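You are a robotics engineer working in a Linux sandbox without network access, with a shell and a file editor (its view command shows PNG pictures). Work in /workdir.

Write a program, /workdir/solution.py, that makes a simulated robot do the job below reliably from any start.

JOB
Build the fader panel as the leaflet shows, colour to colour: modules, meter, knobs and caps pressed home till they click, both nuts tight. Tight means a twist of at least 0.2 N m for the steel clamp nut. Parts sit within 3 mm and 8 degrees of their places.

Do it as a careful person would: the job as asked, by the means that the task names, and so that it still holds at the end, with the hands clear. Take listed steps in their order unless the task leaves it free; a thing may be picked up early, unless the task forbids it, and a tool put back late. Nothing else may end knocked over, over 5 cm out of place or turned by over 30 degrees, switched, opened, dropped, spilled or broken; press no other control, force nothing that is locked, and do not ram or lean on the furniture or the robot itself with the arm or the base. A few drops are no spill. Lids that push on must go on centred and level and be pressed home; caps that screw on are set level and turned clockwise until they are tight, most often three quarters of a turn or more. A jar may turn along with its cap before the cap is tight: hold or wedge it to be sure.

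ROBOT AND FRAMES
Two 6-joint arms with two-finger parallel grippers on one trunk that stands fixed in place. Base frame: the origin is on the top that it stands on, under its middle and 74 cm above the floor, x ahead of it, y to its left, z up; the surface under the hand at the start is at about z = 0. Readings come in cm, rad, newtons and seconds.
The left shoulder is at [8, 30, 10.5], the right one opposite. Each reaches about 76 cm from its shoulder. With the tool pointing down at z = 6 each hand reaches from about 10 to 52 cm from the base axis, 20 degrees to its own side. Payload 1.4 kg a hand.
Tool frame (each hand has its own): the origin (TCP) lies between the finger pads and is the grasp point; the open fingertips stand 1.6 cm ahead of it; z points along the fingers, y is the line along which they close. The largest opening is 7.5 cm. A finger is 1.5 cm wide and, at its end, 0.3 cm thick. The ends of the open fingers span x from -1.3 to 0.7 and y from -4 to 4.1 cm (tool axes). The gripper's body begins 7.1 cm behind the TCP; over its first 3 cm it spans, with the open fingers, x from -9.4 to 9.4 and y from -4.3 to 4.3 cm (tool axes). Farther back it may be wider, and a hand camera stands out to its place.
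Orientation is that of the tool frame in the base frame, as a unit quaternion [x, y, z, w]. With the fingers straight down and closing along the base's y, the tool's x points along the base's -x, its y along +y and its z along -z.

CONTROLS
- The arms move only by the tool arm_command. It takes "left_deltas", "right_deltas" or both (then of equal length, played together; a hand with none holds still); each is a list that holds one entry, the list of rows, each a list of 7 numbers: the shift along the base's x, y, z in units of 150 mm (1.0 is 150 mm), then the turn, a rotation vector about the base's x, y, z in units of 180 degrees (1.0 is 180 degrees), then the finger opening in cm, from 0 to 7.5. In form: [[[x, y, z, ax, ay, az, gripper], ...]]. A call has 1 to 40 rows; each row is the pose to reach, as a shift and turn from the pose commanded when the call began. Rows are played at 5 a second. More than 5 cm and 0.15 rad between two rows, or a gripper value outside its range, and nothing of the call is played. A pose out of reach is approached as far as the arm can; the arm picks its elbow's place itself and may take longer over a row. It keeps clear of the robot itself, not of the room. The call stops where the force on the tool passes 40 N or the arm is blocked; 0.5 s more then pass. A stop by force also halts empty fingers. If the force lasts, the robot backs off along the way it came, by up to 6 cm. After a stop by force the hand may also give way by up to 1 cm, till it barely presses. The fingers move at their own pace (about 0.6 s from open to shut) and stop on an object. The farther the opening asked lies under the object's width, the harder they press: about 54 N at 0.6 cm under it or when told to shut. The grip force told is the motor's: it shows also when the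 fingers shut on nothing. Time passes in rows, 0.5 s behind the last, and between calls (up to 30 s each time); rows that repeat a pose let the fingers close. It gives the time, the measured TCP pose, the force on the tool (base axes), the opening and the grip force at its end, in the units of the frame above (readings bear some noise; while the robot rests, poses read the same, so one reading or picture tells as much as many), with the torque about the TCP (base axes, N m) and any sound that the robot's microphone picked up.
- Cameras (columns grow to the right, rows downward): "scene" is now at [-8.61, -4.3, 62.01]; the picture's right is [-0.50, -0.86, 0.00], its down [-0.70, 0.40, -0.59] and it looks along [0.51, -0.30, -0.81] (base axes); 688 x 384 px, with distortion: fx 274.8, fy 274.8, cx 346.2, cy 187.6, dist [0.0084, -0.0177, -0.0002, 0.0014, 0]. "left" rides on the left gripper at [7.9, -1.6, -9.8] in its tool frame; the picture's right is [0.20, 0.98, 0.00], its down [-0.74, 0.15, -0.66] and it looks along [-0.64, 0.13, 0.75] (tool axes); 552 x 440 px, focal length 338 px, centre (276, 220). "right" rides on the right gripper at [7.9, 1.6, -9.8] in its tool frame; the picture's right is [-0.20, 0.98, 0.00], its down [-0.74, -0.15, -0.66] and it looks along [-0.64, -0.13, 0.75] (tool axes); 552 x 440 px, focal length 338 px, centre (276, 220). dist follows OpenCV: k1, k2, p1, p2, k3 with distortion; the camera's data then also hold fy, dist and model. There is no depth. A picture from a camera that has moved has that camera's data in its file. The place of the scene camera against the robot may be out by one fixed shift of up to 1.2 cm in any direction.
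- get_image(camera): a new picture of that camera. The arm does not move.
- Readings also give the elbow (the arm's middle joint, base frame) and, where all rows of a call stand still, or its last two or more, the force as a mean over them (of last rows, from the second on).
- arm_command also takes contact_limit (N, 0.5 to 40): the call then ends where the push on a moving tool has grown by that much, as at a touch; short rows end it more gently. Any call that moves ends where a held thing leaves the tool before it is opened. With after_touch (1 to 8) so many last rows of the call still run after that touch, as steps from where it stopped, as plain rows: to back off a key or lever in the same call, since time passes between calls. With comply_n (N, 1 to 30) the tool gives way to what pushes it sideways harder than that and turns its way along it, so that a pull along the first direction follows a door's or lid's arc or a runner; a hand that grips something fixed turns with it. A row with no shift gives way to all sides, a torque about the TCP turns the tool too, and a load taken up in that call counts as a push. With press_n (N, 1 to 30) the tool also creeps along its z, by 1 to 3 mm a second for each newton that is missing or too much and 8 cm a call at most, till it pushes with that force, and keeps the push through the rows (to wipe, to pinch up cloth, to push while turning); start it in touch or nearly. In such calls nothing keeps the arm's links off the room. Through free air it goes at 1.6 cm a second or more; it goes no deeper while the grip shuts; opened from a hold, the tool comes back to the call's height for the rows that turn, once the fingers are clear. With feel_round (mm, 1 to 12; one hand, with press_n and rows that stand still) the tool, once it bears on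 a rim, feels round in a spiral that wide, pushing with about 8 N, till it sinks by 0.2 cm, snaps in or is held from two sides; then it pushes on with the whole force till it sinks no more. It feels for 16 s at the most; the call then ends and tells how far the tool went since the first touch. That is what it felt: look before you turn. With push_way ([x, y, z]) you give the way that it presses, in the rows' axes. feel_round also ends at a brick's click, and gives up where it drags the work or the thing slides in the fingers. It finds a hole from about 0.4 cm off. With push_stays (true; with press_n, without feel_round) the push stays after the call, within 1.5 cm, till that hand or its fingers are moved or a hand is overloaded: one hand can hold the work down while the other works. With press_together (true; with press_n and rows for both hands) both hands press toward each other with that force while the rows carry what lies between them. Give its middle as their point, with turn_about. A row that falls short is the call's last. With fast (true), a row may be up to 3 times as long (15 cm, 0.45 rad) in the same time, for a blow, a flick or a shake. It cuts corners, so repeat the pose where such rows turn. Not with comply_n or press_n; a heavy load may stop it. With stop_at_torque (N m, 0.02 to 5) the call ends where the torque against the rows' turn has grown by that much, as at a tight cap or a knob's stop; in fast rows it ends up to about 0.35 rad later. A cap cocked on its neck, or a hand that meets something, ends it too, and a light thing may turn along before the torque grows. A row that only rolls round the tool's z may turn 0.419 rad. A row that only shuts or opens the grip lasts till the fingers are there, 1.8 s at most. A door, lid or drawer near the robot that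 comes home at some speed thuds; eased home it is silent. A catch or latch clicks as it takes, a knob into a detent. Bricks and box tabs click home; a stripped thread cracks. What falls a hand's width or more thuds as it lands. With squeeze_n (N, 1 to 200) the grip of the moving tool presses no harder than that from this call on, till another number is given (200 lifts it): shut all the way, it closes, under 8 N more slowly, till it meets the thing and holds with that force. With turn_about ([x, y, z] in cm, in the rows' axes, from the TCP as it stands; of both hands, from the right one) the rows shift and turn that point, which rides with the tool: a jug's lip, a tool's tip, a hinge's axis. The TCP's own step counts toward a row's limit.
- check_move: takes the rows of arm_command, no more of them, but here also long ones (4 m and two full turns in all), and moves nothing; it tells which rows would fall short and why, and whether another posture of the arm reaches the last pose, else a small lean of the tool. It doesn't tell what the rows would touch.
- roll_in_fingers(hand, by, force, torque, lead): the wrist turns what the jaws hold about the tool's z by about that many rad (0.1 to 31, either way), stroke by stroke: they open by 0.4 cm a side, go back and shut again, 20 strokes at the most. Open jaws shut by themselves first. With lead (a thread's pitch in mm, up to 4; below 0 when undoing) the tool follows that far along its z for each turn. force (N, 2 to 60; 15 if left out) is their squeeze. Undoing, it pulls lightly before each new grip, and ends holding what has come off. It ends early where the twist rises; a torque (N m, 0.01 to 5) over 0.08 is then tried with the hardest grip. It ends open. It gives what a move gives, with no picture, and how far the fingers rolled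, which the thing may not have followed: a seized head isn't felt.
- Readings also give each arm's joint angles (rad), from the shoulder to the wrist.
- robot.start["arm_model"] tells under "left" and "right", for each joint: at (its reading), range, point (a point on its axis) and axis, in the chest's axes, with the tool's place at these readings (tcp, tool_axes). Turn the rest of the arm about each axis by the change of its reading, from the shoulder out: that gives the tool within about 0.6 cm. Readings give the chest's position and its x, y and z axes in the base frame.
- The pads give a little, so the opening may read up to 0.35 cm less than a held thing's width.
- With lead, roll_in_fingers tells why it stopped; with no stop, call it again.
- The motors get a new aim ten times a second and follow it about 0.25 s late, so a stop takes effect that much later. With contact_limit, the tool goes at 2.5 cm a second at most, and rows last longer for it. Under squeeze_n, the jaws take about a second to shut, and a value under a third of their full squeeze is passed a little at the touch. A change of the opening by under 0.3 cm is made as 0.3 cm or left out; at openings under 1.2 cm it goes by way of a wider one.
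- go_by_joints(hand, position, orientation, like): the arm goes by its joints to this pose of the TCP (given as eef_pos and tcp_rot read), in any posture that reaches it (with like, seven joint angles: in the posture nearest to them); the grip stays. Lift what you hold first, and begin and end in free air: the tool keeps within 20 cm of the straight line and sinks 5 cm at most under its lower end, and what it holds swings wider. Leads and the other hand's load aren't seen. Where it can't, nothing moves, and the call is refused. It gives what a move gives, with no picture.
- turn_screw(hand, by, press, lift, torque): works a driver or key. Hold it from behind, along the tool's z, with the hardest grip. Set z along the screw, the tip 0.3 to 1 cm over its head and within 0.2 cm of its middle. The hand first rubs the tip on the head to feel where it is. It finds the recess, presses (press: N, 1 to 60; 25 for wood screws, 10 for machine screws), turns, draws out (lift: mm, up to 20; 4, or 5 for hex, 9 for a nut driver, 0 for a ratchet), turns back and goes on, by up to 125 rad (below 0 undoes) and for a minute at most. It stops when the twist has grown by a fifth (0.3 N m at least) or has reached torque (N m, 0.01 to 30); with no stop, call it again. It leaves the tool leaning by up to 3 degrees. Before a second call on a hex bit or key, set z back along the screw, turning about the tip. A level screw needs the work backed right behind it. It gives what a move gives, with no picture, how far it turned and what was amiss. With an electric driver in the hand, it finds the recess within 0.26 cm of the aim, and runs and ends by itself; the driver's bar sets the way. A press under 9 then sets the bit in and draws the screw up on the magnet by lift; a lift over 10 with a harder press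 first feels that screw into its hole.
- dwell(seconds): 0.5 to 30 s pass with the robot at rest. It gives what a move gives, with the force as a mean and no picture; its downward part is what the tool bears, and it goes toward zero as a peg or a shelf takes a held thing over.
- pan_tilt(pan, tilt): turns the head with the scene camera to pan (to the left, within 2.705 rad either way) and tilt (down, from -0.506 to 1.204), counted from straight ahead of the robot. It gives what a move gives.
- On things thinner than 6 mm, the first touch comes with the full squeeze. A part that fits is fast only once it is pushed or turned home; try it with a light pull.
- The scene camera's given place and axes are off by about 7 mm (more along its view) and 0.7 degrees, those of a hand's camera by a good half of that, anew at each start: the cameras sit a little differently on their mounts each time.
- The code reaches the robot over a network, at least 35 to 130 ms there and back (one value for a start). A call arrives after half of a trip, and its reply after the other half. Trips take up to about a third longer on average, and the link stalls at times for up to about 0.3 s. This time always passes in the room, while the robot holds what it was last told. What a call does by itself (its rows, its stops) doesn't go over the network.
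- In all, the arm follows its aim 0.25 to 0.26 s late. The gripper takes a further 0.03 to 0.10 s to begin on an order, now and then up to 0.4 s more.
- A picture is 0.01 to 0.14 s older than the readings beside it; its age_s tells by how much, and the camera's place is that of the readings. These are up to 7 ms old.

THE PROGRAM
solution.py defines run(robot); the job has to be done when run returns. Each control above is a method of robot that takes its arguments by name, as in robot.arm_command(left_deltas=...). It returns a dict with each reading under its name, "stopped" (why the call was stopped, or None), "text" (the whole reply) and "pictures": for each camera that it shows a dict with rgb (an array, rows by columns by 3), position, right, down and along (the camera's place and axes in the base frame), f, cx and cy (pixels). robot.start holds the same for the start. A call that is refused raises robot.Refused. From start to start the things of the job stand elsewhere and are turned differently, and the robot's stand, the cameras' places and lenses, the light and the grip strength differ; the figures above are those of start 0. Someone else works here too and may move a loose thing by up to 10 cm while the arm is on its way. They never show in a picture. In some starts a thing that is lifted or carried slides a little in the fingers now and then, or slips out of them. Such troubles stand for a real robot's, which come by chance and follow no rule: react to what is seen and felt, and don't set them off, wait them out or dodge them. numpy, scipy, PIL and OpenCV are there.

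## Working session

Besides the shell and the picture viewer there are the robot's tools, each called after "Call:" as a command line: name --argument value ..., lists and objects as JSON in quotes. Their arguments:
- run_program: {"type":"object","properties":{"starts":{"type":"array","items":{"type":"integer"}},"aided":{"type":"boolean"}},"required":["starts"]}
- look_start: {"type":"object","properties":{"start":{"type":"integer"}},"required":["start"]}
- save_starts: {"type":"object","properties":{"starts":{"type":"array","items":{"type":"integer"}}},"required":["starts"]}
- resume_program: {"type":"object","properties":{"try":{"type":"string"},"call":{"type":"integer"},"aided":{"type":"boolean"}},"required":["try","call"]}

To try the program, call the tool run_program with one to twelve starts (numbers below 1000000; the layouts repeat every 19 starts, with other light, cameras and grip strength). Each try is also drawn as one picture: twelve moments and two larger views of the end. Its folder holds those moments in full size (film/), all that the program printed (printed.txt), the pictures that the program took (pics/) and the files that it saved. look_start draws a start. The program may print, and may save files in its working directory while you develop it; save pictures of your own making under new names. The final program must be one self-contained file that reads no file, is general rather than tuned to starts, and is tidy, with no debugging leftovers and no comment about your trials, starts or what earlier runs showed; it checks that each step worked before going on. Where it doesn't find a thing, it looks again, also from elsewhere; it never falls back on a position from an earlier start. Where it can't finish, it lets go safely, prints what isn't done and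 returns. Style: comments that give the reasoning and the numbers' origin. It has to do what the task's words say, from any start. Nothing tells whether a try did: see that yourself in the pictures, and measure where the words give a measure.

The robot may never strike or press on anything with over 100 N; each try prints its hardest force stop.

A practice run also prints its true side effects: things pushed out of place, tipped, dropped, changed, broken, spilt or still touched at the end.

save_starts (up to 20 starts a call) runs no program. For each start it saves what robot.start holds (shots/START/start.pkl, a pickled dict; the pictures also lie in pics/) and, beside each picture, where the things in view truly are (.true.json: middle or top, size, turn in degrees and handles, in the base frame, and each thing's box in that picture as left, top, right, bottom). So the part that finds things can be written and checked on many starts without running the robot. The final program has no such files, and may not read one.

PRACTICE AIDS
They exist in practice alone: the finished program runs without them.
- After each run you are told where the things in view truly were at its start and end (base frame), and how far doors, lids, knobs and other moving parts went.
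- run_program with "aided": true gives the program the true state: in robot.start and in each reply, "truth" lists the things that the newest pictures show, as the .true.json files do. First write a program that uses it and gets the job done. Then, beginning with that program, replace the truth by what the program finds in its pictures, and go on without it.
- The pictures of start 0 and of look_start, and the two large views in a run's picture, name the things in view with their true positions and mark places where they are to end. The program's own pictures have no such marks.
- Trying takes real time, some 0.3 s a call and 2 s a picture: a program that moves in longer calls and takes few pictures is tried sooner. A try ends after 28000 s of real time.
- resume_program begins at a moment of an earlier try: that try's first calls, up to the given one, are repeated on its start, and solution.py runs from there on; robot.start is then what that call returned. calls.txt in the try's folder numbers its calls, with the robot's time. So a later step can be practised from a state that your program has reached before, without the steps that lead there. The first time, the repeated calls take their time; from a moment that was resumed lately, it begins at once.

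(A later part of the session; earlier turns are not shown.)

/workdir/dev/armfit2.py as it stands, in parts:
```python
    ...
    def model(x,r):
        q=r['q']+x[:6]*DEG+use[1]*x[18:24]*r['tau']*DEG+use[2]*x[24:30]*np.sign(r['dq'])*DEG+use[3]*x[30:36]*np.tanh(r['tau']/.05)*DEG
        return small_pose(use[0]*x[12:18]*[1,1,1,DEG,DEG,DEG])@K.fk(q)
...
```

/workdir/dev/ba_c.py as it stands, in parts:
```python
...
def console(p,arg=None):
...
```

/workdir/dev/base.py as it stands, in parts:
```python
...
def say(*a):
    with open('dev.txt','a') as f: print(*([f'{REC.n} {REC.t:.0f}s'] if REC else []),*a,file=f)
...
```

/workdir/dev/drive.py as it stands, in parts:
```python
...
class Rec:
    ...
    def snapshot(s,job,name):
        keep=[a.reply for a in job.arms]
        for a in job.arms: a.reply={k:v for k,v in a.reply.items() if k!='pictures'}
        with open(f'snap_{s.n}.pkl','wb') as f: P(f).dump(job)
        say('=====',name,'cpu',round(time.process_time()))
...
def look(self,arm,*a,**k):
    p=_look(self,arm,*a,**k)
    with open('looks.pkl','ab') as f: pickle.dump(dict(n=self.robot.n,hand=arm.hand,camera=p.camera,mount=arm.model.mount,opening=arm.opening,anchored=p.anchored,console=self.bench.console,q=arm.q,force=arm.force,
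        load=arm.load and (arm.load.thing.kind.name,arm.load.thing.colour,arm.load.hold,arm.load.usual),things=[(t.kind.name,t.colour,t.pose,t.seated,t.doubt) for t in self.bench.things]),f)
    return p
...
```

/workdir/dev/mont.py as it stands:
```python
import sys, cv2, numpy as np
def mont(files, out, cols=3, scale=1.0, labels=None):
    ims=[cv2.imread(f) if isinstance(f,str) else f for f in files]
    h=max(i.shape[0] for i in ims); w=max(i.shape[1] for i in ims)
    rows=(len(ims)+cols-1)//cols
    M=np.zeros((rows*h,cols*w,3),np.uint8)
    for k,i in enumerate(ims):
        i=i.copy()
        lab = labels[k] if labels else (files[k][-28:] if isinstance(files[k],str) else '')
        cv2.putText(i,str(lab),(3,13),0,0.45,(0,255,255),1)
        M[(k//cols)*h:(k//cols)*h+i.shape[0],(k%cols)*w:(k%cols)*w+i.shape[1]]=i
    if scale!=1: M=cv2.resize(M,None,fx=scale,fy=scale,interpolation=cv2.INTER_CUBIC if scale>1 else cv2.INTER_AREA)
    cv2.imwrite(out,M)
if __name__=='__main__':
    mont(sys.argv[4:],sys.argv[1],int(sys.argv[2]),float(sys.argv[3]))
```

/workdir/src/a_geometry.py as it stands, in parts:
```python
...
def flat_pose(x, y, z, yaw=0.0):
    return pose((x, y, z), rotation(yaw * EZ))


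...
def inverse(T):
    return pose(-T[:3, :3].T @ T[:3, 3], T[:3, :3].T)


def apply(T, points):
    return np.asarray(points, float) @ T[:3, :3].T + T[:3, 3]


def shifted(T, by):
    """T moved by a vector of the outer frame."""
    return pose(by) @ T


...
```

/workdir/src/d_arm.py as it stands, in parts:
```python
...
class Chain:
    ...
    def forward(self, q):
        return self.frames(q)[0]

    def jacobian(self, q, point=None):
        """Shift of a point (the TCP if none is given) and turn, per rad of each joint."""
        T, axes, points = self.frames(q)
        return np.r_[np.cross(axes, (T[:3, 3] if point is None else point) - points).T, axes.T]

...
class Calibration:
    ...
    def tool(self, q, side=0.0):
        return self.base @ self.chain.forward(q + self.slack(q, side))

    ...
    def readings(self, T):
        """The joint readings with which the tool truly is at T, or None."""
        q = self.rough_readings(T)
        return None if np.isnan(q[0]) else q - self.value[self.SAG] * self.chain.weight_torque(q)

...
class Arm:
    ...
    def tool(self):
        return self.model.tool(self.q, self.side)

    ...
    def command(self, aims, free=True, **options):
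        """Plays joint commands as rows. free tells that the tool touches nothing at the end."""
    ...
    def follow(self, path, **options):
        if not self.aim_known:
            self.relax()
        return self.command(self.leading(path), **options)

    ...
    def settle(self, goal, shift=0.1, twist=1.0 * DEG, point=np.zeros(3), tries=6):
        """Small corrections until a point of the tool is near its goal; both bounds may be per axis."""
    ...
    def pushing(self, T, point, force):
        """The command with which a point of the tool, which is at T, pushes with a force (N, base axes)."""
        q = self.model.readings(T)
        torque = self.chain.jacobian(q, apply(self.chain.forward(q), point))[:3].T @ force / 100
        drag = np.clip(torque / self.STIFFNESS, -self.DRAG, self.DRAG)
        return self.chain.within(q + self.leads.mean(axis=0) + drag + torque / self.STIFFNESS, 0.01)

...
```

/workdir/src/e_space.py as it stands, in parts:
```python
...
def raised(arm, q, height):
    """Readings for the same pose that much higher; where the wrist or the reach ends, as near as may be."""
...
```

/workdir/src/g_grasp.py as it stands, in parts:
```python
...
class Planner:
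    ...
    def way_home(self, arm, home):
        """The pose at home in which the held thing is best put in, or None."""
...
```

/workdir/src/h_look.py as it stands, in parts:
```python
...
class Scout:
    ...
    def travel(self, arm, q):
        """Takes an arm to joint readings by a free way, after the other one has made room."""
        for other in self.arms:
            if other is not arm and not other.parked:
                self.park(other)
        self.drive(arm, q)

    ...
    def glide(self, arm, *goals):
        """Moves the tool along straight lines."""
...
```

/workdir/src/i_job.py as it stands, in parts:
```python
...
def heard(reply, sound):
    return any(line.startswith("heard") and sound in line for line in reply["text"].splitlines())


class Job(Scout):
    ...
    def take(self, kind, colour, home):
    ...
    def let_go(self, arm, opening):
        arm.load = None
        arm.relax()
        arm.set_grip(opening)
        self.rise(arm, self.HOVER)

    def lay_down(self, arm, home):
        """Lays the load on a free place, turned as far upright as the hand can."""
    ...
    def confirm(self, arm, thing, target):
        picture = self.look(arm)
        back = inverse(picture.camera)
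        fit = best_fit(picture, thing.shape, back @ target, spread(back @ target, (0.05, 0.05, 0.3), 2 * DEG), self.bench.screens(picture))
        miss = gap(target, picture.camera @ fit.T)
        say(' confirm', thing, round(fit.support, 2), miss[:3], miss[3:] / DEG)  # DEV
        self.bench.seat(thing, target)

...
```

```bash
cd /workdir; cat src/h_look.py dev/drive.py dev/base.py dev/v.py
```

```text
from g_grasp import *
from base import say  # DEV

# ---------------------------------------------------------------------------
# Getting about and looking round.
# ---------------------------------------------------------------------------


class Trouble(Exception):
    """A step went wrong in a way that a new try may mend."""


class Load:
    """A thing in the fingers. hold is its pose in the tool's frame."""

    def __init__(self, thing, hold, width):
        self.thing, self.width = thing, width
        # The pads centre it and turn its nearest axis along the way they close.
        across = hold[1, :3]
        k = np.argmax(np.abs(across))
        R = hold[:3, :3] if thing.kind.turns == 24 and k < 2 else (
            rotation(np.cross(hold[:3, k] * np.sign(across[k]), EY)) @ hold[:3, :3])
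        self.point = min((grip[0] for grip in thing.kind.grips), key=lambda p: np.linalg.norm(apply(hold, p)))
        self.hold = pose(apply(hold, self.point) * (1, 0, 1) - R @ self.point, R)
        self.expect(self.hold, (0.25, 0.04, 0.15), (0.7, 2.5, 0.7))

    def expect(self, hold, shift, degrees):
        self.usual, self.scatter = hold, spread(pose(apply(hold, self.point)), shift, np.array(degrees) * DEG)

    @property
    def points(self):
        return apply(self.hold, self.thing.kind.points)

    def see(self, picture, mount):
        """Measures the hold. False if the thing isn't seen in the fingers."""
        back = inverse(mount)
        fit = best_fit(picture, self.thing.shape, back @ self.usual, carried(back, self.scatter), tries=2)
        if fit.support < 0.6 or fit.strain > 3.5:
            # It may have slid or swung between the pads.
            wide = spread(back @ pose(apply(self.hold, self.point)), (0.5, 0.06, 0.4), np.array([2, 12, 2]) * DEG)
            other = best_fit(picture, self.thing.shape, back @ self.hold, wide)
            if other.support > fit.support + 0.05:
                fit = other
                self.expect(mount @ fit.T, (0.3, 0.05, 0.3), (1, 4, 1))
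        self.support = fit.support
        if fit.support > 0.4:
            self.hold = mount @ fit.T
        return fit.support > 0.4


class Scout:
    """Both arms, the bench, and all that it takes to know where things are."""

    # Half a module's length round each thing may be in the way after someone has moved it,
    # so long ways keep above the tallest of them.
    CLUTTER = box_solid((-100, -150, 0), (150, 150, MAT + 4.2))

    def __init__(self, robot):
        self.robot = robot
        self.arms = [Arm(robot, hand) for hand in ("left", "right")]
        self.random = np.random.default_rng(0)
        self.bench, self.planner, self.views = None, None, {}

    # -- Moving ---------------------------------------------------------------

    def obstacles(self, arm):
        other = next(a for a in self.arms if a is not arm)
        studs = box_solid((-10.2, -17.2, 0), (10.2, 11.2, STUD_TOP)).moved(self.bench.console)
        return Obstacles(self.bench.room + self.bench.solids() + arm_solids(other) + [self.CLUTTER, studs])

    def verify(self, arm):
        """Raises Trouble if the last move was stopped or the load has gone."""
        if arm.load and arm.opening < arm.load.width - 0.6:
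            self.lose(arm)
        if arm.reply["stopped"]:
            raise Trouble(f"the {arm.hand} arm was stopped: {arm.reply['stopped']}")

    def lose(self, arm):
        thing, arm.load = arm.load.thing, None
        self.bench.leads.append((arm.tool[:3, 3] * (1, 1, 0) + MAT * EZ, thing.colour or thing.kind))
        raise Trouble(f"the {thing} has left the fingers")

    def travel(self, arm, q):
        """Takes an arm to joint readings by a free way, after the other one has made room."""
        for other in self.arms:
            if other is not arm and not other.parked:
                self.park(other)
        self.drive(arm, q)

    def drive(self, arm, q):
        load = arm.load.points if arm.load else np.zeros((0, 3))
        path = plan_way(arm, q, self.obstacles(arm), load)
        if path is None:
            raise Trouble(f"no free way for the {arm.hand} arm")
        arm.parked = False
        arm.follow(path)
        self.verify(arm)

    def glide(self, arm, *goals):
        """Moves the tool along straight lines."""
        path, origin = [], arm.tool
        for goal in goals:
            part, origin = arm.line(goal, origin=origin), goal
            if part is None:
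                raise Trouble(f"beyond the {arm.hand} arm's reach")
            path += part
        arm.follow(path)
        self.verify(arm)

    def rise(self, arm, height):
        arm.follow([raised(arm, arm.here, h) for h in np.linspace(0, height, int(height) + 2)[1:]])
        self.verify(arm)

    def park(self, arm):
        """Folds an arm high on its own side, as far out as the wall allows."""
        outward, obstacles = np.sign(arm.chain.foot[1]) * arm.chain.sign[0], self.obstacles(arm)
        for heading in (50, 35, 20, 5):
            q = np.array([outward * heading * DEG, -0.11, 1.87, 1.38, np.pi / 2, 0])
            if obstacles.room(arm, q, OPEN) >= 3:
                break
        self.drive(arm, q)
        arm.parked = True

    # -- Taking pictures ------------------------------------------------------

    def look(self, arm, pressing=False):
        """A picture of the hand's camera, placed by the console where that is in view."""
        model, bench = arm.model, self.bench
        model.drift = np.eye(4)
        picture = arm.picture()
        if arm.load:
            picture.shows_load = arm.load.see(picture, model.mount)
            picture.blockers += [s.moved(inverse(model.mount) @ arm.load.hold) for s in arm.load.thing.shape.solids]
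        T, covariance = model.prior(picture.state, bench.console)
        if pressing:
            # The joints give behind their encoders.
            covariance = covariance + spread(inverse(model.mount), 0.35, 1.0 * DEG)
        screens = [solid.moved(inverse(picture.camera)) for thing in bench.loose() for solid in thing.solids]
        fit = best_fit(picture, bench.built, T, covariance, screens, tries=6 if len(model.sightings) < 8 else 2)
        picture.anchored = fit.support > 0.6 and fit.count > 60
        if picture.anchored:
            miss = gap(picture.camera @ inverse(model.mount), bench.console @ inverse(model.mount @ fit.T))  # DEV
            say('   look', arm.hand, round(fit.support, 2), fit.count, round(fit.strain, 1), miss[:3], miss[3:] / DEG, *(('load', round(arm.load.support, 2), apply(arm.load.hold, arm.load.point), gap(arm.load.usual, arm.load.hold)[3:] / DEG) if arm.load else ()))  # DEV
            if not pressing:
                model.learn(picture.state, bench.console, fit)
            picture.camera = bench.console @ inverse(fit.T)
            model.drift = picture.camera @ inverse(arm.tool @ model.mount)
        else:  # DEV
            say('   look', arm.hand, 'free', round(fit.support, 2), fit.count, *(('load', round(arm.load.support, 2), apply(arm.load.hold, arm.load.point), gap(arm.load.usual, arm.load.hold)[3:] / DEG) if arm.load else ()))  # DEV
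        return picture

    def study(self, arm):
        picture = self.look(arm)
        self.bench.notice(picture)
        return picture

    def locate_console(self):
        """Finds the console with the scene camera, turning the head if it has to."""
        data, (pan, tilt) = self.robot.start["pictures"]["scene"], self.robot.start["head pan, tilt"]
        for turn_by in (0, 0, 0.4, -0.4, 0.8):
            console = find_console(Picture(data))
            if console is not None:
                self.bench = Bench(console)
                self.planner = Planner(self.bench, self.arms)
                return
            self.robot.pan_tilt(pan=pan + turn_by, tilt=tilt)
            data = self.robot.get_image(camera="scene")["pictures"]["scene"]
        raise Trouble("the console isn't in sight")

    def aimed_at(self, arm, point, distances, count):
        """Random readings with which the camera looks at a point from such a distance; the sight lines."""
        yaw, tilt, distance = self.random.uniform((-np.pi, -0.25, distances[0]), (np.pi, 0.5, distances[1]), (count, 3)).T
        R = Rotation.from_euler("ZY", np.c_[yaw, -tilt]).as_matrix() @ DOWN
        sight = R @ arm.model.mount[:3, 2] * distance[:, None]
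        q = arm.model.rough_readings(pose(point - sight - R @ arm.model.mount[:3, 3], R))
        good = arm.chain.leeway(q) > 0.07
        return q[good], sight[good]

    def see_fingers(self, arm):
        """The fingers show how the camera sits on the hand."""
        picture = arm.picture()
        picture.blockers = []
        fit = best_fit(picture, finger_shape(arm.hand, arm.opening), *arm.model.prior(None, np.eye(4)))
        say('   fingers', arm.opening, round(fit.support, 2))  # DEV
        if fit.support > 0.5:
            arm.model.learn(None, np.eye(4), fit)

    def calibrate(self, arm):
        """Looks at the console from the postures that tell most about the arm's errors."""
        console, model, obstacles = self.bench.console, arm.model, self.obstacles(arm)
        self.see_fingers(arm)
        views = []
        for distances in ((19, 30), (25, 45)):
            if len(views) < 30:
                readings, sights = self.aimed_at(arm, apply(console, (0, -2, DECK)), distances, 300)
                views += [(q, np.linalg.norm(sight)) for q, sight in zip(readings[:70], sights)
                          if obstacles.room(arm, q, OPEN) > 1.5]

        def gain(view):
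            q, distance = view
            _, J, scatter = model.expect((q, np.sign(q - arm.q)), console)
            learnt = np.linalg.slogdet(np.eye(6) + np.linalg.solve(scatter * (distance / 20) ** 2, J @ model.covariance @ J.T))[1]
            # The first view is a plain one that shows the whole console.
            return learnt - (3 * abs(q[5]) + abs(distance - 27) if not done else 0)

        done = 0
        for _ in range(min(12, len(views))):
            q, _ = views.pop(int(np.argmax([gain(view) for view in views])))
            arm.grip = (OPEN, 5, 3, 1.8, OPEN)[done]
            try:
                self.travel(arm, q)
            except Trouble:
                continue
            if self.look(arm).anchored:
                model.drift, done = np.eye(4), done + 1
                if done == 5:
                    say('calibrated', arm.hand, gap(model.design, model.mount)[:3], model.value[:6] / DEG, model.value[6:9])  # DEV
                    return
                if done > 1:
                    self.see_fingers(arm)
        raise Trouble(f"the {arm.hand} camera doesn't find the console")

    def overviews(self, arm):
        """Postures high over the table, each with the cells of the bench's grid that it shows well."""
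        if arm not in self.views:
            cells, obstacles, lens = self.bench.cells, self.obstacles(arm), arm.picture()
            screens, views = self.bench.room[2:] + self.bench.frame.solids, []
            # The hand points down, more or less, at any heading and roll.
            for q in self.random.uniform([-1.8, -0.4, 0.8, 0.9, 1.0, -1.95], [1.8, 0.7, 2.1, 1.48, 2.15, 1.95], (1200, 6)):
                T = arm.model.tool(q)
                if len(views) < 350 and 9 < T[2, 3] < 30 and T[2, 2] < -0.6 and obstacles.room(arm, q, OPEN) > 2:
                    lens.camera = T @ arm.model.mount
                    sight = cells - lens.camera[:3, 3]
                    distance = np.linalg.norm(sight, axis=1)
                    shown = (distance < 43) & (-sight[:, 2] > 0.6 * distance) & lens.inside(lens.pixel(cells), 18)
                    shown[shown] = lens.shows(cells[shown], screens, 0.5)
                    views.append((q, shown))
            self.views[arm] = views
        return self.views[arm]

    def sweep(self, arm, interest, least, until=lambda: False):
        """Takes the overviews that show most of the interesting cells, whose interest then fades."""
        views = self.overviews(arm)
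        for _ in range(10):
            worth = [interest @ shown - 2 * np.abs(q - arm.q).max() for q, shown in views]
            q, shown = views[int(np.argmax(worth))]
            if until() or (interest * (interest > 0.2)) @ shown < least:
                return
            del views[int(np.argmax(worth))]
            arm.grip = OPEN
            try:
                self.travel(arm, q)
            except Trouble:
                continue
            self.study(arm)
            interest[shown] *= 0.1

    def survey(self):
        self.locate_console()
        bench = self.bench
        for arm in self.arms:
            self.park(arm)
        interest = np.ones(len(bench.cells))
        for arm in self.arms:
            self.calibrate(arm)
            # Each arm's errors tell a little about where the robot truly stands against the console.
            base = sum(a.model.value[Calibration.FOOT][:2] for a in self.arms) * 0.4
            bench.room = room_solids(bench.console, flat_pose(*base, 0))
            share = np.where(bench.cells[:, 1] * arm.chain.foot[1] > 0, 1, 0.15 if arm is self.arms[0] else 1)
            mine = interest * share
            self.sweep(arm, mine, 5)
            interest = mine / share
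        for thing in bench.all_of(BAR):
            bench.blocks = [box_solid((-1.3, -11, -BLOCKS), (1.3, 11, -0.1)).moved(thing.rested())]
        say('survey', [(str(t), t.middle.round(1).tolist(), round(t.doubt, 2)) for t in bench.things])  # DEV

    def inspect(self, point, earlier=()):
        """Looks at a point from near, and from another side than the earlier pictures did."""
        options = []
        for arm in self.arms:
            readings, sights = self.aimed_at(arm, point, (16, 34), 600)
            costs = 0.25 * np.linalg.norm(sights, axis=1) + 0.3 * np.abs(readings - arm.q).max(axis=1) + arm.parked
            for picture in earlier:
                costs += 6 * np.maximum(unit(sights) @ unit(point - picture.camera[:3, 3]) - 0.6, 0)
            options += [(cost, arm, q, sight) for cost, q, sight in zip(costs, readings, sights)]
        screens = Obstacles(self.bench.room[1:] + [s for s in self.bench.solids() if s.clearance(point) > 0.7])
        obstacles = {arm: self.obstacles(arm) for arm in self.arms}
        for _, arm, q, sight in sorted(options, key=lambda option: option[0])[:200]:
            line = point + 0.5 * EZ - np.linspace(0.05, 0.8, 25)[:, None] * sight
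            if screens.clearance(line) > 0.3 and obstacles[arm].room(arm, q, OPEN) > 0.5:
                arm.grip = OPEN
                self.travel(arm, q)
                return self.study(arm)
        raise Trouble("no view of that place")

    def find(self, kind, colour):
        """A loose part of this kind: known already, or looked for where there are signs of it, then everywhere."""
        bench, tried = self.bench, []

        def known():
            return [thing for thing in bench.all_of(kind, colour) if not thing.seated]

        for search in range(3):
            for _ in range(8):
                if known():
                    return known()[0]
                # A cap of that colour may have been taken for another kind.
                signs = [(t.middle, t.views) for t in bench.loose() if t.kind in CAPS and t.colour == colour
                         and kind in CAPS and (not t.sure or t.doubt > 0.3 or len(bench.all_of(t.kind, colour)) > 1)]
                signs = [(point, []) for point, what in bench.leads[::-1] if what in (kind, colour or kind)
                         and all(np.linalg.norm((point - t.middle)[:2]) > 2.5 for t in bench.things)] + signs
                signs = [s for s in signs if sum(np.linalg.norm(s[0] - point) < 3 for point in tried) < 2]
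                if not signs:
                    break
                point, views = signs[0]
                tried.append(point)
                say(' inspect', point)  # DEV
                try:
                    self.inspect(point, views)
                except Trouble:
                    tried.append(point)
            # Who moves a thing leaves it within 10 cm.
            last = bench.last_seen.get((kind, colour))
            near = np.ones(len(bench.cells)) if last is None or search else (
                np.linalg.norm((bench.cells - last)[:, :2], axis=1) < 14) * 3.0
            say(' sweep', search, last)  # DEV
            for arm in sorted(self.arms, key=lambda a: np.linalg.norm(near @ bench.cells / near.sum() - a.chain.foot)):
                self.sweep(arm, near, 4, known)
        if known():
            return known()[0]
        raise Trouble(f"the {colour + ' ' if colour else ''}{kind.name} is nowhere to be seen")
import sys; sys.path[:0]=['/workdir/dev','/workdir/src']
from i_job import *
import base, pickle, traceback, json, copyreg, os
np.set_printoptions(precision=2,suppress=True,linewidth=200,legacy='1.25')
def extra(r): return [l for l in r['text'].split('\n') if not l.startswith(('left','right','chest','head','time','stops so far','stopped in'))]
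KINDS={k.name:k for k in (MODULE,METER,BAR,NUT,KNOB,FADER,KEY)}
class P(pickle.Pickler):
    def persistent_id(s,o):
        if isinstance(o,Kind): return ('kind',o.name)
        if isinstance(o,Rec): return ('robot',)
        if isinstance(o,Picture): return ('pic',o.camera)
        if isinstance(o,(Shape,Fit)): return ('none',)
class U(pickle.Unpickler):
    def persistent_load(s,p): return KINDS[p[1]] if p[0]=='kind' else s.robot if p[0]=='robot' else None
def load_snap(path,R=None):
    u=U(open(path,'rb')); u.robot=R; job=u.load(); B=job.bench; B.frame=CONSOLE.moved(B.console)
    for t in B.things: t.shape=t.kind.shapes[t.colour]; t.views=[]
    B.built=Shape.joined([CONSOLE]+[t.shape.moved(inverse(B.console)@t.pose) for t in B.things if t.seated])
    for a in job.arms:
        if a.load: a.load.thing.shape=a.load.thing.kind.shapes[a.load.thing.colour]
    return job
class Rec:
    def __init__(s,robot,n=0): s.r=robot; s.start=robot.start; s.Refused=robot.Refused; s.n=n; s.truth={}; s.t=0; base.REC=s
    def snapshot(s,job,name):
        keep=[a.reply for a in job.arms]
        for a in job.arms: a.reply={k:v for k,v in a.reply.items() if k!='pictures'}
        with open(f'snap_{s.n}.pkl','wb') as f: P(f).dump(job)
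        say('=====',name,'cpu',round(time.process_time()))
    def __getattr__(s,name):
        f=getattr(s.r,name)
        def g(**kw):
            s.n+=1; r=f(**kw); s.t=r.get('time_s',s.t)
            for t in r.get('truth') or []: s.truth[t['name']]=t
            if name not in('get_image','check_move') and (extra(r) or r['stopped']): say('   !',name,r['stopped'],extra(r))
            return r
        return g
_look=Scout.look
def look(self,arm,*a,**k):
    p=_look(self,arm,*a,**k)
    with open('looks.pkl','ab') as f: pickle.dump(dict(n=self.robot.n,hand=arm.hand,camera=p.camera,mount=arm.model.mount,opening=arm.opening,anchored=p.anchored,console=self.bench.console,q=arm.q,force=arm.force,
        load=arm.load and (arm.load.thing.kind.name,arm.load.thing.colour,arm.load.hold,arm.load.usual),things=[(t.kind.name,t.colour,t.pose,t.seated,t.doubt) for t in self.bench.things]),f)
    return p
Scout.look=look
def run(robot):
    R=Rec(robot)
    if 'arm_model' in robot.start: job=Job(R)
    else:
        run,n,*rest=open('/workdir/dev/resume.txt').read().split(); R.n=int(n); job=load_snap(f'/workdir/runs/{run}/snap_{n}.pkl',R)
        if rest:
            import importlib; return importlib.import_module(rest[0]).experiment(job)
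    try: job.work()
    except Exception: say(traceback.format_exc()); print(traceback.format_exc()[-600:])
import numpy as np, time, os, pickle
from scipy.spatial.transform import Rotation as Rot
DOWN = Rot.from_quat([0,1,0,0])
def ori(yaw, pitch=0, roll=0):
    return Rot.from_euler('z',yaw,degrees=True)*Rot.from_euler('y',-pitch,degrees=True)*Rot.from_euler('x',roll,degrees=True)*DOWN
class Bot:
    def __init__(s, robot):
        s.r=robot; st=robot.start; s.last=st
        s.cmd={h:(np.array(st[h+'_eef_pos']),Rot.from_quat(st[h+'_tcp_rot'])) for h in ('left','right')}
        s.g={h:7.5 for h in s.cmd}
        s.log=[]
    def move(s,h,p,R=None,g=None,hold=2,step=3,**kw):
        p0,R0=s.cmd[h]
        if R is None: R=R0
        if g is not None: s.g[h]=g
        d=np.array(p,float)-p0; rv=(R*R0.inv()).as_rotvec()
        n=int(max(1,np.ceil(np.linalg.norm(d)/step),np.ceil(np.linalg.norm(rv)/0.13)))
        rows=[[float(v) for v in [*(d*k/n/15),*(rv*k/n/np.pi),s.g[h]]] for k in range(1,n+1)]
        rows+=[rows[-1]]*hold
        r=s.r.arm_command(**{h+'_deltas':[rows]},**kw); s.last=r
        s.cmd[h]=(np.array(p,float),R)
        e=np.array(r[h+'_eef_pos'])-p; er=np.degrees((Rot.from_quat(r[h+'_tcp_rot'])*R.inv()).as_rotvec())
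        extra=[l for l in r['text'].split('\n') if not l.startswith(('left','right','chest','head','time'))]
        say(h,np.round(p,2),'err',e.round(2),er.round(1),'F',r[h+'_wrist_force'],'op',r[h+'_opening'],r['stopped'] or '',extra or '')
        return r
    def pic(s,c,tag=''):
        r=s.r.get_image(camera=c)
        s.log.append(dict(cam=c,tag=tag,pic=r['pictures'][c],read={k:v for k,v in s.last.items() if k not in('pictures',)},keys=list(r.keys()),truth=r.get('truth')))
        return r
    def save(s):
        pickle.dump(dict(log=s.log,start={k:v for k,v in s.r.start.items()}),open('log.pkl','wb'))
REC=None
def say(*a):
    with open('dev.txt','a') as f: print(*([f'{REC.n} {REC.t:.0f}s'] if REC else []),*a,file=f)
def goto(b,K,h,p,R,**kw):
    """joint-space path, played as rows"""
    p0,R0=b.cmd[h]; q0,_=K.ik(p0,R0,np.array(b.last[h+'_joint angles'])[[0,1,3,4,5,6]].clip(K.rng[:,0]+.04,K.rng[:,1]-.04)); q1,e=K.ik(np.array(p,float),R)
    if e>.05: say('unreachable',p,e); return False
    n=int(np.clip(np.abs(q1-q0).sum()/0.1,2,36)); rows=[]
    for k in range(1,n+1):
        T=K.fk(q0+(q1-q0)*k/n); rows.append([float(v) for v in [*((T[:3,3]-p0)/15),*((Rot.from_matrix(T[:3,:3])*R0.inv()).as_rotvec()/np.pi),b.g[h]]])
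    b.last=b.r.arm_command(**{h+'_deltas':[rows+[rows[-1]]*2]},fast=True); b.cmd[h]=(np.array(p,float),R)
    say(h,np.round(p,1),np.round(np.array(b.last[h+'_eef_pos'])-p,2),b.last['stopped'],[l for l in b.last['text'].split('\n') if not l.startswith(('left','right','chest','head','time'))]); return True
"""v.py RUN n1,n2,.. [half scale cols] [o]  -> view/a.png ; crops round the TCP, turned upright; o = overlay"""
import sys,glob,json,pickle; sys.path[:0]=['/workdir/dev','/workdir/src']
from i_job import *
from mont import mont
from tools import draw
KINDS={k.name:k for k in (MODULE,METER,BAR,NUT,KNOB,FADER,KEY)}
def looks(run):
    out={}
    with open(f'/workdir/runs/{run}/looks.pkl','rb') as f:
        while True:
            try: l=pickle.load(f); out[l['n']]=l
            except EOFError: return out
@functools.lru_cache(None)
def files(run):
    ns=[int(l.split()[0]) for l in open(f'/workdir/runs/{run}/calls.txt') if 'get_image' in l]
    fs=sorted((f for f in glob.glob(f'/workdir/runs/{run}/pics/*.png') if '/000_' not in f),key=lambda f:int(f.split('/')[-1].split('_')[0]))
    return dict(zip(ns[::-1],fs[::-1]))
def picture(run,n,l=None):
    f=files(run)[n]; d=json.load(open(f[:-4]+'.json')); d['rgb']=cv2.imread(f)[...,::-1]
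    p=Picture(d,f[:-4].split('_')[-1])
    if l: p.camera=l['camera']; p.blockers=[s.moved(inverse(l['mount'])) for s in gripper_solids(l['opening'])]
    return p
if __name__=='__main__':
    run=sys.argv[1]; ns=[int(v) for v in sys.argv[2].split(',')]; h,s,cols=(int(sys.argv[3]),float(sys.argv[4]),int(sys.argv[5])) if len(sys.argv)>5 else (0,1,3)
    ov=sys.argv[-1]=='o'; L=looks(run); ims=[]
    for n in ns:
        l=L.get(n); p=picture(run,n,l); im=p.rgb[...,::-1]; im=np.clip((im/max(120,np.percentile(im,99)))**.7*255,0,255).astype(np.uint8)
        im=cv2.resize(im,None,fx=s,fy=s,interpolation=cv2.INTER_CUBIC)
        if ov and l:
            if l['load']: draw(p,KINDS[l['load'][0]].shapes[l['load'][1]],inverse(l['mount'])@l['load'][2],im,s=s)
            for k,c,T,seated,d in l['things']:
                if not seated: draw(p,KINDS[k].shapes[c],inverse(p.camera)@T,im,s=s,col=(255,0,255))
        if h: H=int(h*s); u,v=int(276*s),int(200*s); im=im[v-H:v+H,u-H:u+H]
        ims.append(cv2.rotate(im,cv2.ROTATE_180) if p.name!='scene' else im)
    mont(ims,'/workdir/view/a.png',cols,1,ns)
```

```bash
cd /workdir; grep -n "=====" runs/015_start6/dev.txt; sed -n '/^252 /,/^400 /p' runs/015_start6/dev.txt | cut -c1-210 | head -120; ls runs/015_start6
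```

```text
38:67 99s ===== red module cpu 18
60:99 126s ===== yellow module cpu 20
86:134 157s ===== blue module cpu 21
108:166 187s ===== green module cpu 23
128:194 214s ===== None meter cpu 25
148:222 237s ===== None clamp bar cpu 26
167:252 268s ===== None nut cpu 27
265:284 361s ===== None nut cpu 30
380:346 452s ===== red knob cpu 35
423:400 492s ===== yellow knob cpu 39
496:459 534s ===== blue knob cpu 47
252 268s    look right 0.75 540 3.3 [ 0.08 -0.05 -0.08] [-0.1  -0.05 -0.16]
252 268s  confirm clamp bar 0.8 [ 0.03 -0.01  0.06] [-0.08  0.32 -0.07]
252 268s ===== None nut cpu 27
252 268s  plan nut [ 47.55 -45.31   1.62] 1 0.25 True ('right', True, 0.4, 0, 4.18)
254 272s    look right free 0.99 14
254 272s  plan nut [ 47.36 -44.96   1.49] 1 0.25 True ('right', True, 0.3, 0, 4.18)
256 274s  at pick [ 0.09  0.   -0.05] [ 2.5 -1.2  1. ]
257 275s  gripped 2.46 2.58
259 277s    look right free 0.97 18 load 0.69 [-0.46 -0.14  1.68] [0. 0. 0.]
261 282s    look right 0.79 845 4.4 [-0.06 -0.17 -0.11] [-0.24  0.36 -0.14] load 0.59 [-0.47 -0.15  1.7 ] [0.33 0.75 0.02]
261 282s   aim [-0.45 -0.26  0.62] [0.06 1.47 0.01]
267 287s    look right 0.79 758 3.1 [-0.07 -0.11 -0.09] [-0.19  0.25  0.01] load 0.6 [-0.4  -0.13  1.6 ] [-0.01  1.59  0.02]
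267 287s   aim [-0.1   0.19  0.11] [ 1.24  0.47 -1.42]
269 288s    look right 0.8 764 2.7 [-0.09 -0.03 -0.05] [-0.05  0.25 -0.07] load 0.63 [-0.63 -0.17  1.87] [ 0.16 -1.02  0.04]
269 288s   aim [-0.02 -0.22 -0.21] [-1.84 -0.52 -0.57]
272 290s    look right 0.8 762 2.2 [-0.03 -0.08 -0.04] [-0.09  0.14  0.03] load 0.65 [-0.57 -0.16  1.8 ] [ 0.13 -0.39  0.02]
272 290s   aim [0.04 0.04 0.12] [-0.57 -0.5  -0.05]
274 291s    look right 0.78 637 0.5 [ 0.1  -0.02  0.07] [ 0.19 -0.26  0.06] load 0.62 [-0.57 -0.17  1.8 ] [ 0.06 -0.93  0.02]
274 291s   down [0.26 0.02 0.41] [ 0.13 -0.58 -0.04] [0.9 0.8 4.5]
275 309s    ! roll_in_fingers the grip shut on nothing ['fingers rolled: 0.0', 'strokes: 0', 'stopped: the grip shut on nothing']
276 309s    look right 0.8 634 0.3 [ 0.   -0.06 -0.09] [-0.02  0.15  0.05] load 0.43 [-0.24 -0.24  1.94] [0. 0. 0.]
276 309s   rolled time_s: 309.2
left_eef_pos: [25.66, 37.07, 14.02]
left_tcp_rot: [-0.17, 0.985, -0.007, 0.016]
left_wrist_force: [-0.3, -0.1, -0.6]
left_mean force: [-0.06, -0.07, -0.06]
left_wrist_torque: [-0.03, -0.02, 0.02]
left_opening: 7.5
left_gripper_force: 0.1
left_joint angles: [-0.356, -0.099, 0.0, 1.854, 1.356, 1.552, -0.014]
left_elbow: [5.4, 29.81, 36.8]
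right_eef_pos: [37.9, -3.11, 8.34]
right_tcp_rot: [0.539, 0.841, 0.017, -0.043]
right_wrist_force: [-0.3, -0.3, 1.1]
right_mean force: [-0.45, 0.16, 0.79]
right_wrist_torque: [0.02, -0.05, -0.05]
right_opening: 0.53
right_gripper_force: 21.5
right_joint angles: [0.559, 0.545, 0.0, 1.312, 1.29, 1.478, 1.698]
right_elbow: [19.3, -21.71, 33.1]
chest position: [0.03, 0.01, 10.51]
chest axes: [[1.0, 0.0, 0.0], [0.0, 1.0, 0.0], [0.0, 0.0, 1.0]]
head pan, tilt: [-0.251, 1.038]
fingers rolled: 0.0
strokes: 0
stopped: the grip shut on nothing
277 333s    ! roll_in_fingers the arm has no room for the strokes ['fingers rolled: 0.052', 'strokes: 3', 'stopped: the arm has no room for the strokes']
278 333s    look right 0.74 592 0.7 [ 0.11  0.05 -0.02] [ 0.51  0.05 -0.25] load 0.55 [-0.64 -0.17  1.72] [0.72 1.95 0.12]
278 333s   rolled time_s: 333.3
left_eef_pos: [25.67, 37.07, 14.02]
left_tcp_rot: [-0.17, 0.985, -0.007, 0.016]
left_wrist_force: [-0.4, -0.1, 0.3]
left_wrist_torque: [0.01, 0.0, 0.04]
left_opening: 7.5
left_gripper_force: 0.0
left_joint angles: [-0.356, -0.099, 0.0, 1.854, 1.356, 1.552, -0.014]
left_elbow: [5.4, 29.81, 36.8]
right_eef_pos: [38.01, -2.82, 7.63]
right_tcp_rot: [0.667, 0.743, 0.014, -0.045]
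right_wrist_force: [3.9, 2.4, 0.1]
right_wrist_torque: [0.02, -0.14, 0.04]
right_opening: 0.57
right_gripper_force: 18.9
right_joint angles: [0.572, 0.492, 0.0, 1.419, 1.227, 1.477, 2.035]
right_elbow: [18.19, -22.1, 33.81]
chest position: [0.03, 0.01, 10.51]
chest axes: [[1.0, 0.0, 0.0], [0.0, 1.0, 0.0], [0.0, 0.0, 1.0]]
head pan, tilt: [-0.251, 1.038]
fingers rolled: 0.052
strokes: 3
stopped: the arm has no room for the strokes
279 358s    ! roll_in_fingers the grip shut on nothing ['fingers rolled: 0.017', 'strokes: 1', 'stopped: the grip shut on nothing']
280 358s    look right 0.77 711 0.4 [ 0.07  0.01 -0.07] [ 0.29 -0.13  0.08] load 0.26 [-0.64 -0.17  1.72] [-0.03 -3.08 -0.23]
280 358s   rolled time_s: 357.6
left_eef_pos: [25.67, 37.07, 14.02]
left_tcp_rot: [-0.17, 0.985, -0.007, 0.016]
left_wrist_force: [0.1, -1.0, -0.2]
left_mean force: [0.08, -0.01, 0.11]
left_wrist_torque: [-0.01, 0.01, 0.0]
left_opening: 7.5
left_gripper_force: 0.0
left_joint angles: [-0.358, -0.099, 0.0, 1.854, 1.356, 1.552, -0.016]
left_elbow: [5.4, 29.81, 36.8]
right_eef_pos: [37.46, -2.21, 7.39]
right_tcp_rot: [0.563, 0.82, -0.013, -0.101]
right_wrist_force: [-4.1, -1.5, -2.8]
right_mean force: [-3.94, -1.1, -3.49]
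right_wrist_torque: [0.01, 0.14, 0.2]
right_opening: 0.62
right_gripper_force: 23.1
right_joint angles: [0.553, 0.646, 0.0, 1.213, 1.391, 1.396, 1.745]
right_elbow: [21.17, -20.6, 31.6]
chest position: [0.03, 0.01, 10.51]
chest axes: [[1.0, 0.0, 0.0], [0.0, 1.0, 0.0], [0.0, 0.0, 1.0]]
head pan, tilt: [-0.251, 1.038]
fingers rolled: 0.017
strokes: 1
stopped: the grip shut on nothing
284 361s    look right 0.84 862 1.9 [ 0.05  0.01 -0.05] [ 0.05  0.   -0.07]
284 361s  confirm nut 0.26 [ 0.   -0.01  0.21] [ 0.51 -1.13  0.06]
284 361s ===== None nut cpu 30
284 361s  inspect [37.95 33.89  0.62]
287 368s    look left free 0.0 0
287 368s  plan nut [38.43 32.54  0.49] 0 0.24 True ('left', False, 4.0, 0, 4.18)
289 371s    look left free 0.0 0
289 371s  plan nut [38.4 32.4  0.5] 0 0.28 True ('left', False, 3.9, 0, 4.18)
290 373s  at pick [-0.09  0.07 -0.03] [-0.6  0.7  1.8]
291 374s  gripped 2.46 2.58
293 376s    look left free 0.0 0 load 0.53 [-0.31  0.01  1.21] [-0.13  2.94 -0.  ]
295 381s    look left 0.73 397 2.7 [-0.19  0.04  0.03] [ 0.04  0.05 -0.15] load 0.62 [-0.09 -0.01  1.02] [-0.05 -0.58 -0.  ]
295 381s  lay down at [22.44  2.91  1.69] 3 0.5
300 386s    look left 0.65 249 2.2 [-0.1   0.1  -0.07] [ 0.22  0.08 -0.06]
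300 386s  plan nut [22.55  3.36  1.69] 0 0.33 True ('right', True, 0.1, 0, 4.18)
303 396s    look right 0.77 77 1.6 [-0.03  0.01 -0.07] [-0.02  0.08  0.02]
303 396s  plan nut [22.63  2.94  1.33] 0 0.22 True ('right', True, 1.3, 0, 4.18)
304 398s  at pick [ 0.05 -0.05  0.05] [-1.4  1.   1.3]
305 399s  gripped 2.3 2.58
307 400s    look right 0.68 77 2.6 [ 0.08  0.03 -0.02] [-0.01 -0.08  0.09] load 0.7 [-0.43 -0.16  1.99] [0. 0. 0.]
309 404s    look right 0.66 176 3.6 [-0.   -0.12  0.1 ] [-0.08 -0.08 -0.15] load 0.6 [-0.42 -0.16  2.  ] [ 0.19  0.5  -0.01]
309 404s   aim [-0.23 -0.5   1.  ] [ 0.12  0.53 -0.58]
calls.txt
dev.txt
film
film.png
looks.pkl
pics
printed.txt
snap_134.pkl
snap_166.pkl
snap_194.pkl
snap_222.pkl
snap_252.pkl
snap_284.pkl
snap_346.pkl
snap_400.pkl
snap_459.pkl
snap_67.pkl
snap_99.pkl
solution.py
```

```bash
cd /workdir; tail -45 runs/015_start1/dev.txt | cut -c1-230; sed -n 250,256p runs/015_start6/calls.txt | cut -c1-200
```

```text
781 928s TROUBLE no free way for the right arm
781 928s  plan yellow keycap [ 44.75 -52.16   1.52] 0 0.08 True ('right', True, 0.2, 0, 3.5)
781 928s TROUBLE no free way for the right arm
781 928s  plan yellow keycap [ 44.75 -52.16   1.52] 0 0.08 True ('right', True, 0.2, 0, 3.5)
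781 928s TROUBLE no free way for the right arm
781 928s ===== blue keycap cpu 310
781 928s  plan blue keycap [40.45 15.45  1.52] 0 0.08 True ('left', True, 1.1, 6, 3.5)
781 928s TROUBLE no free way for the right arm
781 928s  plan blue keycap [40.45 15.45  1.52] 0 0.08 True ('left', True, 1.1, 6, 3.5)
781 928s TROUBLE no free way for the right arm
781 928s  plan blue keycap [40.45 15.45  1.52] 0 0.08 True ('left', True, 1.1, 6, 3.5)
781 928s TROUBLE no free way for the right arm
781 928s  plan blue keycap [40.45 15.45  1.52] 0 0.08 True ('left', True, 1.1, 6, 3.5)
781 928s TROUBLE no free way for the right arm
781 928s  plan blue keycap [40.45 15.45  1.52] 0 0.08 True ('left', True, 1.1, 6, 3.5)
781 928s TROUBLE no free way for the right arm
781 928s  plan blue keycap [40.45 15.45  1.52] 0 0.08 True ('left', True, 1.1, 6, 3.5)
781 928s TROUBLE no free way for the right arm
781 928s ===== green keycap cpu 312
781 928s  plan green keycap [11.15 -1.33  0.52] 0 0.04 True ('right', True, 0.7, 0, 3.0)
781 928s TROUBLE no free way for the right arm
781 928s  plan green keycap [11.15 -1.33  0.52] 0 0.04 True ('right', True, 0.7, 0, 3.0)
781 928s TROUBLE no free way for the right arm
781 928s  plan green keycap [11.15 -1.33  0.52] 0 0.04 True ('right', True, 0.7, 0, 3.0)
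781 928s TROUBLE no free way for the right arm
781 928s  plan green keycap [11.15 -1.33  0.52] 0 0.04 True ('right', True, 0.7, 0, 3.0)
781 928s TROUBLE no free way for the right arm
781 928s  plan green keycap [11.15 -1.33  0.52] 0 0.04 True ('right', True, 0.7, 0, 3.0)
781 928s TROUBLE no free way for the right arm
781 928s  plan green keycap [11.15 -1.33  0.52] 0 0.04 True ('right', True, 0.7, 0, 3.0)
781 928s TROUBLE no free way for the right arm
781 928s Traceback (most recent call last):
  File "/workdir/dev/drive.py", line 51, in run
    try: job.work()
         ~~~~~~~~^^
  File "/workdir/src/i_job.py", line 195, in work
    self.park(arm)
    ~~~~~~~~~^^^^^
  File "/workdir/src/h_look.py", line 121, in park
    self.drive(arm, q)
    ~~~~~~~~~~^^^^^^^^
  File "/workdir/src/h_look.py", line 94, in drive
    raise Trouble(f"no free way for the {arm.hand} arm")
h_look.Trouble: no free way for the right arm

250 267.1 s arm_command
251 268.4 s arm_command
252 268.4 s get_image
253 271.9 s arm_command
254 271.9 s get_image
255 273.7 s arm_command
256 274.4 s arm_command
```

```bash
cd /workdir; cat > dev/x.py <<'EOF'
from i_job import *
from base import say
E2=np.eye(6)[1]
def lever(arm,q,point): return -arm.chain.jacobian(q, apply(arm.chain.forward(q), point))[2,1]
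def lifted(arm,T,h):
    """pose of the load from which the shoulder alone lowers it by h to T"""
    hold=arm.load.hold; q=arm.model.readings(T@inverse(hold))
    return arm.model.tool(q-h/lever(arm,q,hold[:3,3])*E2)@hold
def dip(arm,d,n=1):
    q=arm.here; s=d/lever(arm,q,arm.load.hold[:3,3])*E2
    return arm.follow([q+s*k/n for k in range(1,n+1)],free=False)
def aim(job,arm,T,tol=0.05,tries=7):
    load=arm.load
    reach = np.ptp(load.thing.kind.corners, axis=0) / 2
    twist = np.minimum(0.07 / np.array([reach[1], reach[0], reach.max()]), 1.5 * DEG) * (2, 2, 1)
    for attempt in range(tries):
        job.look(arm); miss=gap(T,arm.tool@load.hold)
        say('  aim',miss[:3],miss[3:]/DEG)
        if np.linalg.norm(miss/np.r_[tol,tol,0.12,1.5*twist])<1.3: return
        goal=T@inverse(load.hold)
        if np.linalg.norm(miss[:3])>0.5: job.glide(arm,goal)
        arm.settle(goal,(0.8*tol,0.8*tol,0.1),twist,load.hold[:3,3],tries=4)
def measure(job,arm,target,tag):
    drift=arm.model.drift
    job.look(arm,pressing=True); T=arm.tool@arm.load.hold; arm.model.drift=drift
    m=gap(target,T); say(' ##',tag,m[:3],'z',round(T[2,3],2),m[3:]/DEG,'F',arm.force,'hold',apply(arm.load.hold,arm.load.point),'op',arm.opening)
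    return T
def fetch(job,kind,colour,x,y):
    home=job.bench.console@flat_pose(x,y,kind.seat)
    for _ in range(3):
        arm,move=job.take(kind,colour,home)
        target=job.planner.way_home(arm,home) if move.direct else None
        if target is not None: return arm,target
        job.lay_down(arm,home)
EOF
cat > dev/x1.py <<'EOF'
from x import *
def experiment(job):
    for kind,colour,brim in ((KNOB,'red',5.8),(FADER,'red',5.75),(KEY,'red',5.45)):
        arm,target=fetch(job,kind,colour,POST_X[kind.name],BAY_Y[colour]); load=arm.load
        at=shifted(target,(brim-target[2,3])*EZ)
        job.travel(arm, raised(arm, arm.model.readings(at @ inverse(load.hold)), 1.2))
        for off in ((0,0),(.1,0),(-.1,0),(0,.1),(0,-.1),(0,0)):
            say('== offset',kind.name,off)
            aim(job,arm,lifted(arm,shifted(at,np.r_[off,0]),0.25))
            dip(arm,0.6,2); T=measure(job,arm,target,'dipped')
            dip(arm,-0.5)
            if off==(0,0) and 0: pass
        dip(arm,0.5); measure(job,arm,target,'dipped again')
        job.robot.snapshot(job,'touch')
        goal=target@inverse(load.hold)
        for force in (3,6,10,15,20,26):
            reply=arm.command([arm.pushing(goal,load.hold[:3,3],-force*EZ)],free=False)
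            measure(job,arm,target,f'press {force}')
            if heard(reply,'snap') or heard(reply,'click'): break
        arm.command([arm.pushing(goal, load.hold[:3, 3], -1 * EZ)], free=False)
        job.let_go(arm, load.width + RELEASE)
        job.confirm(arm, load.thing, target)
EOF
echo "015_start6 252 x1" > dev/resume.txt
```

```text
(no output)
```

Call:
resume_program --try "015_start6" --call 252

```text
start 6: the program ran to its end; ended at 268 s after 0 calls; force stops 0; side effects: none; picture: runs/016_start6/film.png
truly, at the start (base frame, cm): module clamp bar middle [46.5, -13.5, 2.3], turned -90.0 degrees; red channel module middle [29.5, -36.5, 3.1], turned -90.0 degrees; red fader cap middle [11.4, 4.1, 0.7], turned -107.0 degrees; red square keycap middle [43.5, 3.5, 1.6], turned -90.0 degrees; yellow channel module middle [29.5, -44.5, 3.1], turned -90.0 degrees; yellow gain knob middle [49.2, 22.3, 1.9], turned -147.0 degrees; yellow fader cap middle [42.5, -39.1, 1.7], turned -45.0 degrees; blue channel module middle [29.5, 11.5, 3.1], turned -90.0 degrees; blue gain knob middle [16.8, -50.7, 0.8], turned 92.0 degrees; blue square keycap middle [30.7, 27.5, 0.6], turned 167.0 degrees; green channel module middle [29.5, 3.5, 3.1], turned -90.0 degrees; green gain knob middle [36.9, 24.5, 0.9], turned 93.0 degrees; green fader cap middle [46.1, -52.5, 1.7], turned 33.0 degrees; green square keycap middle [11.4, 16.3, 0.6], turned 30.0 degrees; needle meter middle [45.7, -30.5, 2.8], turned -90.0 degrees; steel clamp nut middle [37.5, 33.8, 0.7], turned 110.0 degrees
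truly, at the end (base frame, cm): module clamp bar middle [38.3, -13.4, 5.2], turned 90.0 degrees; red channel module middle [30.0, -7.2, 4.1], turned -90.0 degrees; red gain knob middle [28.5, -52.5, 1.9], turned -90.0 degrees; red fader cap middle [11.4, 4.1, 0.7], turned -107.0 degrees; red square keycap middle [43.5, 3.5, 1.6], turned -90.0 degrees; yellow channel module middle [30.0, -11.4, 4.1], turned -90.0 degrees; yellow gain knob middle [49.2, 22.3, 1.9], turned -147.0 degrees; blue channel module middle [30.0, -15.6, 4.1], turned -90.0 degrees; blue gain knob middle [16.8, -50.7, 0.8], turned 92.0 degrees; blue fader cap middle [33.2, -51.8, 1.7], turned -118.0 degrees; blue square keycap middle [30.7, 27.5, 0.6], turned 167.0 degrees; green channel module middle [30.0, -19.8, 4.1], turned -90.0 degrees; green gain knob middle [36.9, 24.5, 0.9], turned 93.0 degrees; green square keycap middle [11.4, 16.3, 0.6], turned 30.0 degrees; needle meter middle [28.0, -26.8, 4.3], turned -90.0 degrees; steel clamp nut middle [37.5, 33.8, 0.7], turned 110.0 degrees
Traceback (most recent call last):
  File "/workdir/dev/drive.py", line 51, in run
    try: job.work()
         ~~~~~~~~^^
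  File "/workdir/src/i_job.py", line 186, in work
    self.survey()
    ~~~~~~~~~~~^^
  File "/workdir/src/h_look.py", line 259, in survey
    self.locate_console()
    ~~~~~~~~~~~~~~~~~~~^^
  File "/workdir/src/h_look.py", line 159, in locate_console
    data, (pan, tilt) = self.robot.start["pictures"]["scene"], self.robot.start["head pan, tilt"]
                        ~~~~~~~~~~~~~~~~~~~~~~~~~~~~^^^^^^^^^
KeyError: 'scene'
```

```bash
cd /workdir; sed -i "s/if 'arm_model' in robot.start: job=Job(R)/if robot.start['time_s']<1: job=Job(R)/" dev/drive.py; grep -n "time_s'\]<1" dev/drive.py; cat dev/resume.txt; ls dev/x.py dev/x1.py
```

```text
46:    if robot.start['time_s']<1: job=Job(R)
015_start6 252 x1
dev/x.py
dev/x1.py
```

Call:
resume_program --try "015_start6" --call 252

```text
start 6: the program ran to its end; ended at 501 s after 331 calls; force stops 0; side effects: none; picture: runs/017_start6/film.png
truly, at the start (base frame, cm): module clamp bar middle [46.5, -13.5, 2.3], turned -90.0 degrees; red channel module middle [29.5, -36.5, 3.1], turned -90.0 degrees; red fader cap middle [11.4, 4.1, 0.7], turned -107.0 degrees; red square keycap middle [43.5, 3.5, 1.6], turned -90.0 degrees; yellow channel module middle [29.5, -44.5, 3.1], turned -90.0 degrees; yellow gain knob middle [49.2, 22.3, 1.9], turned -147.0 degrees; yellow fader cap middle [42.5, -39.1, 1.7], turned -45.0 degrees; blue channel module middle [29.5, 11.5, 3.1], turned -90.0 degrees; blue gain knob middle [16.8, -50.7, 0.8], turned 92.0 degrees; blue square keycap middle [30.7, 27.5, 0.6], turned 167.0 degrees; green channel module middle [29.5, 3.5, 3.1], turned -90.0 degrees; green gain knob middle [36.9, 24.5, 0.9], turned 93.0 degrees; green fader cap middle [46.1,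 -52.5, 1.7], turned 33.0 degrees; green square keycap middle [11.4, 16.3, 0.6], turned 30.0 degrees; needle meter middle [45.7, -30.5, 2.8], turned -90.0 degrees; steel clamp nut middle [37.5, 33.8, 0.7], turned 110.0 degrees
truly, at the end (base frame, cm): module clamp bar middle [38.3, -13.4, 5.2], turned 90.0 degrees; red channel module middle [30.0, -7.2, 4.1], turned -90.0 degrees; red gain knob middle [35.3, -7.2, 5.8], turned -91.0 degrees; red fader cap middle [27.4, -7.2, 5.6], turned -90.0 degrees; red square keycap middle [23.3, -7.2, 5.5], turned 180.0 degrees; yellow channel module middle [30.0, -11.4, 4.1], turned -90.0 degrees; yellow fader cap middle [42.5, -39.1, 1.7], turned -45.0 degrees; yellow square keycap middle [38.5, -54.1, 1.6], turned -124.0 degrees; blue channel module middle [30.0, -15.6, 4.1], turned -90.0 degrees; blue gain knob middle [16.8, -50.7, 0.8], turned 92.0 degrees; blue fader cap middle [33.2, -51.8, 1.7], turned -118.0 degrees; green channel module middle [30.0, -19.8, 4.1], turned -90.0 degrees; green fader cap middle [46.1, -52.5, 1.7], turned 33.0 degrees; green square keycap middle [11.4, 16.3, 0.6], turned 30.0 degrees; needle meter middle [28.0, -26.8, 4.3], turned -90.0 degrees; steel clamp nut middle [46.4, -44.3, 1.7], turned -143.0 degrees
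```

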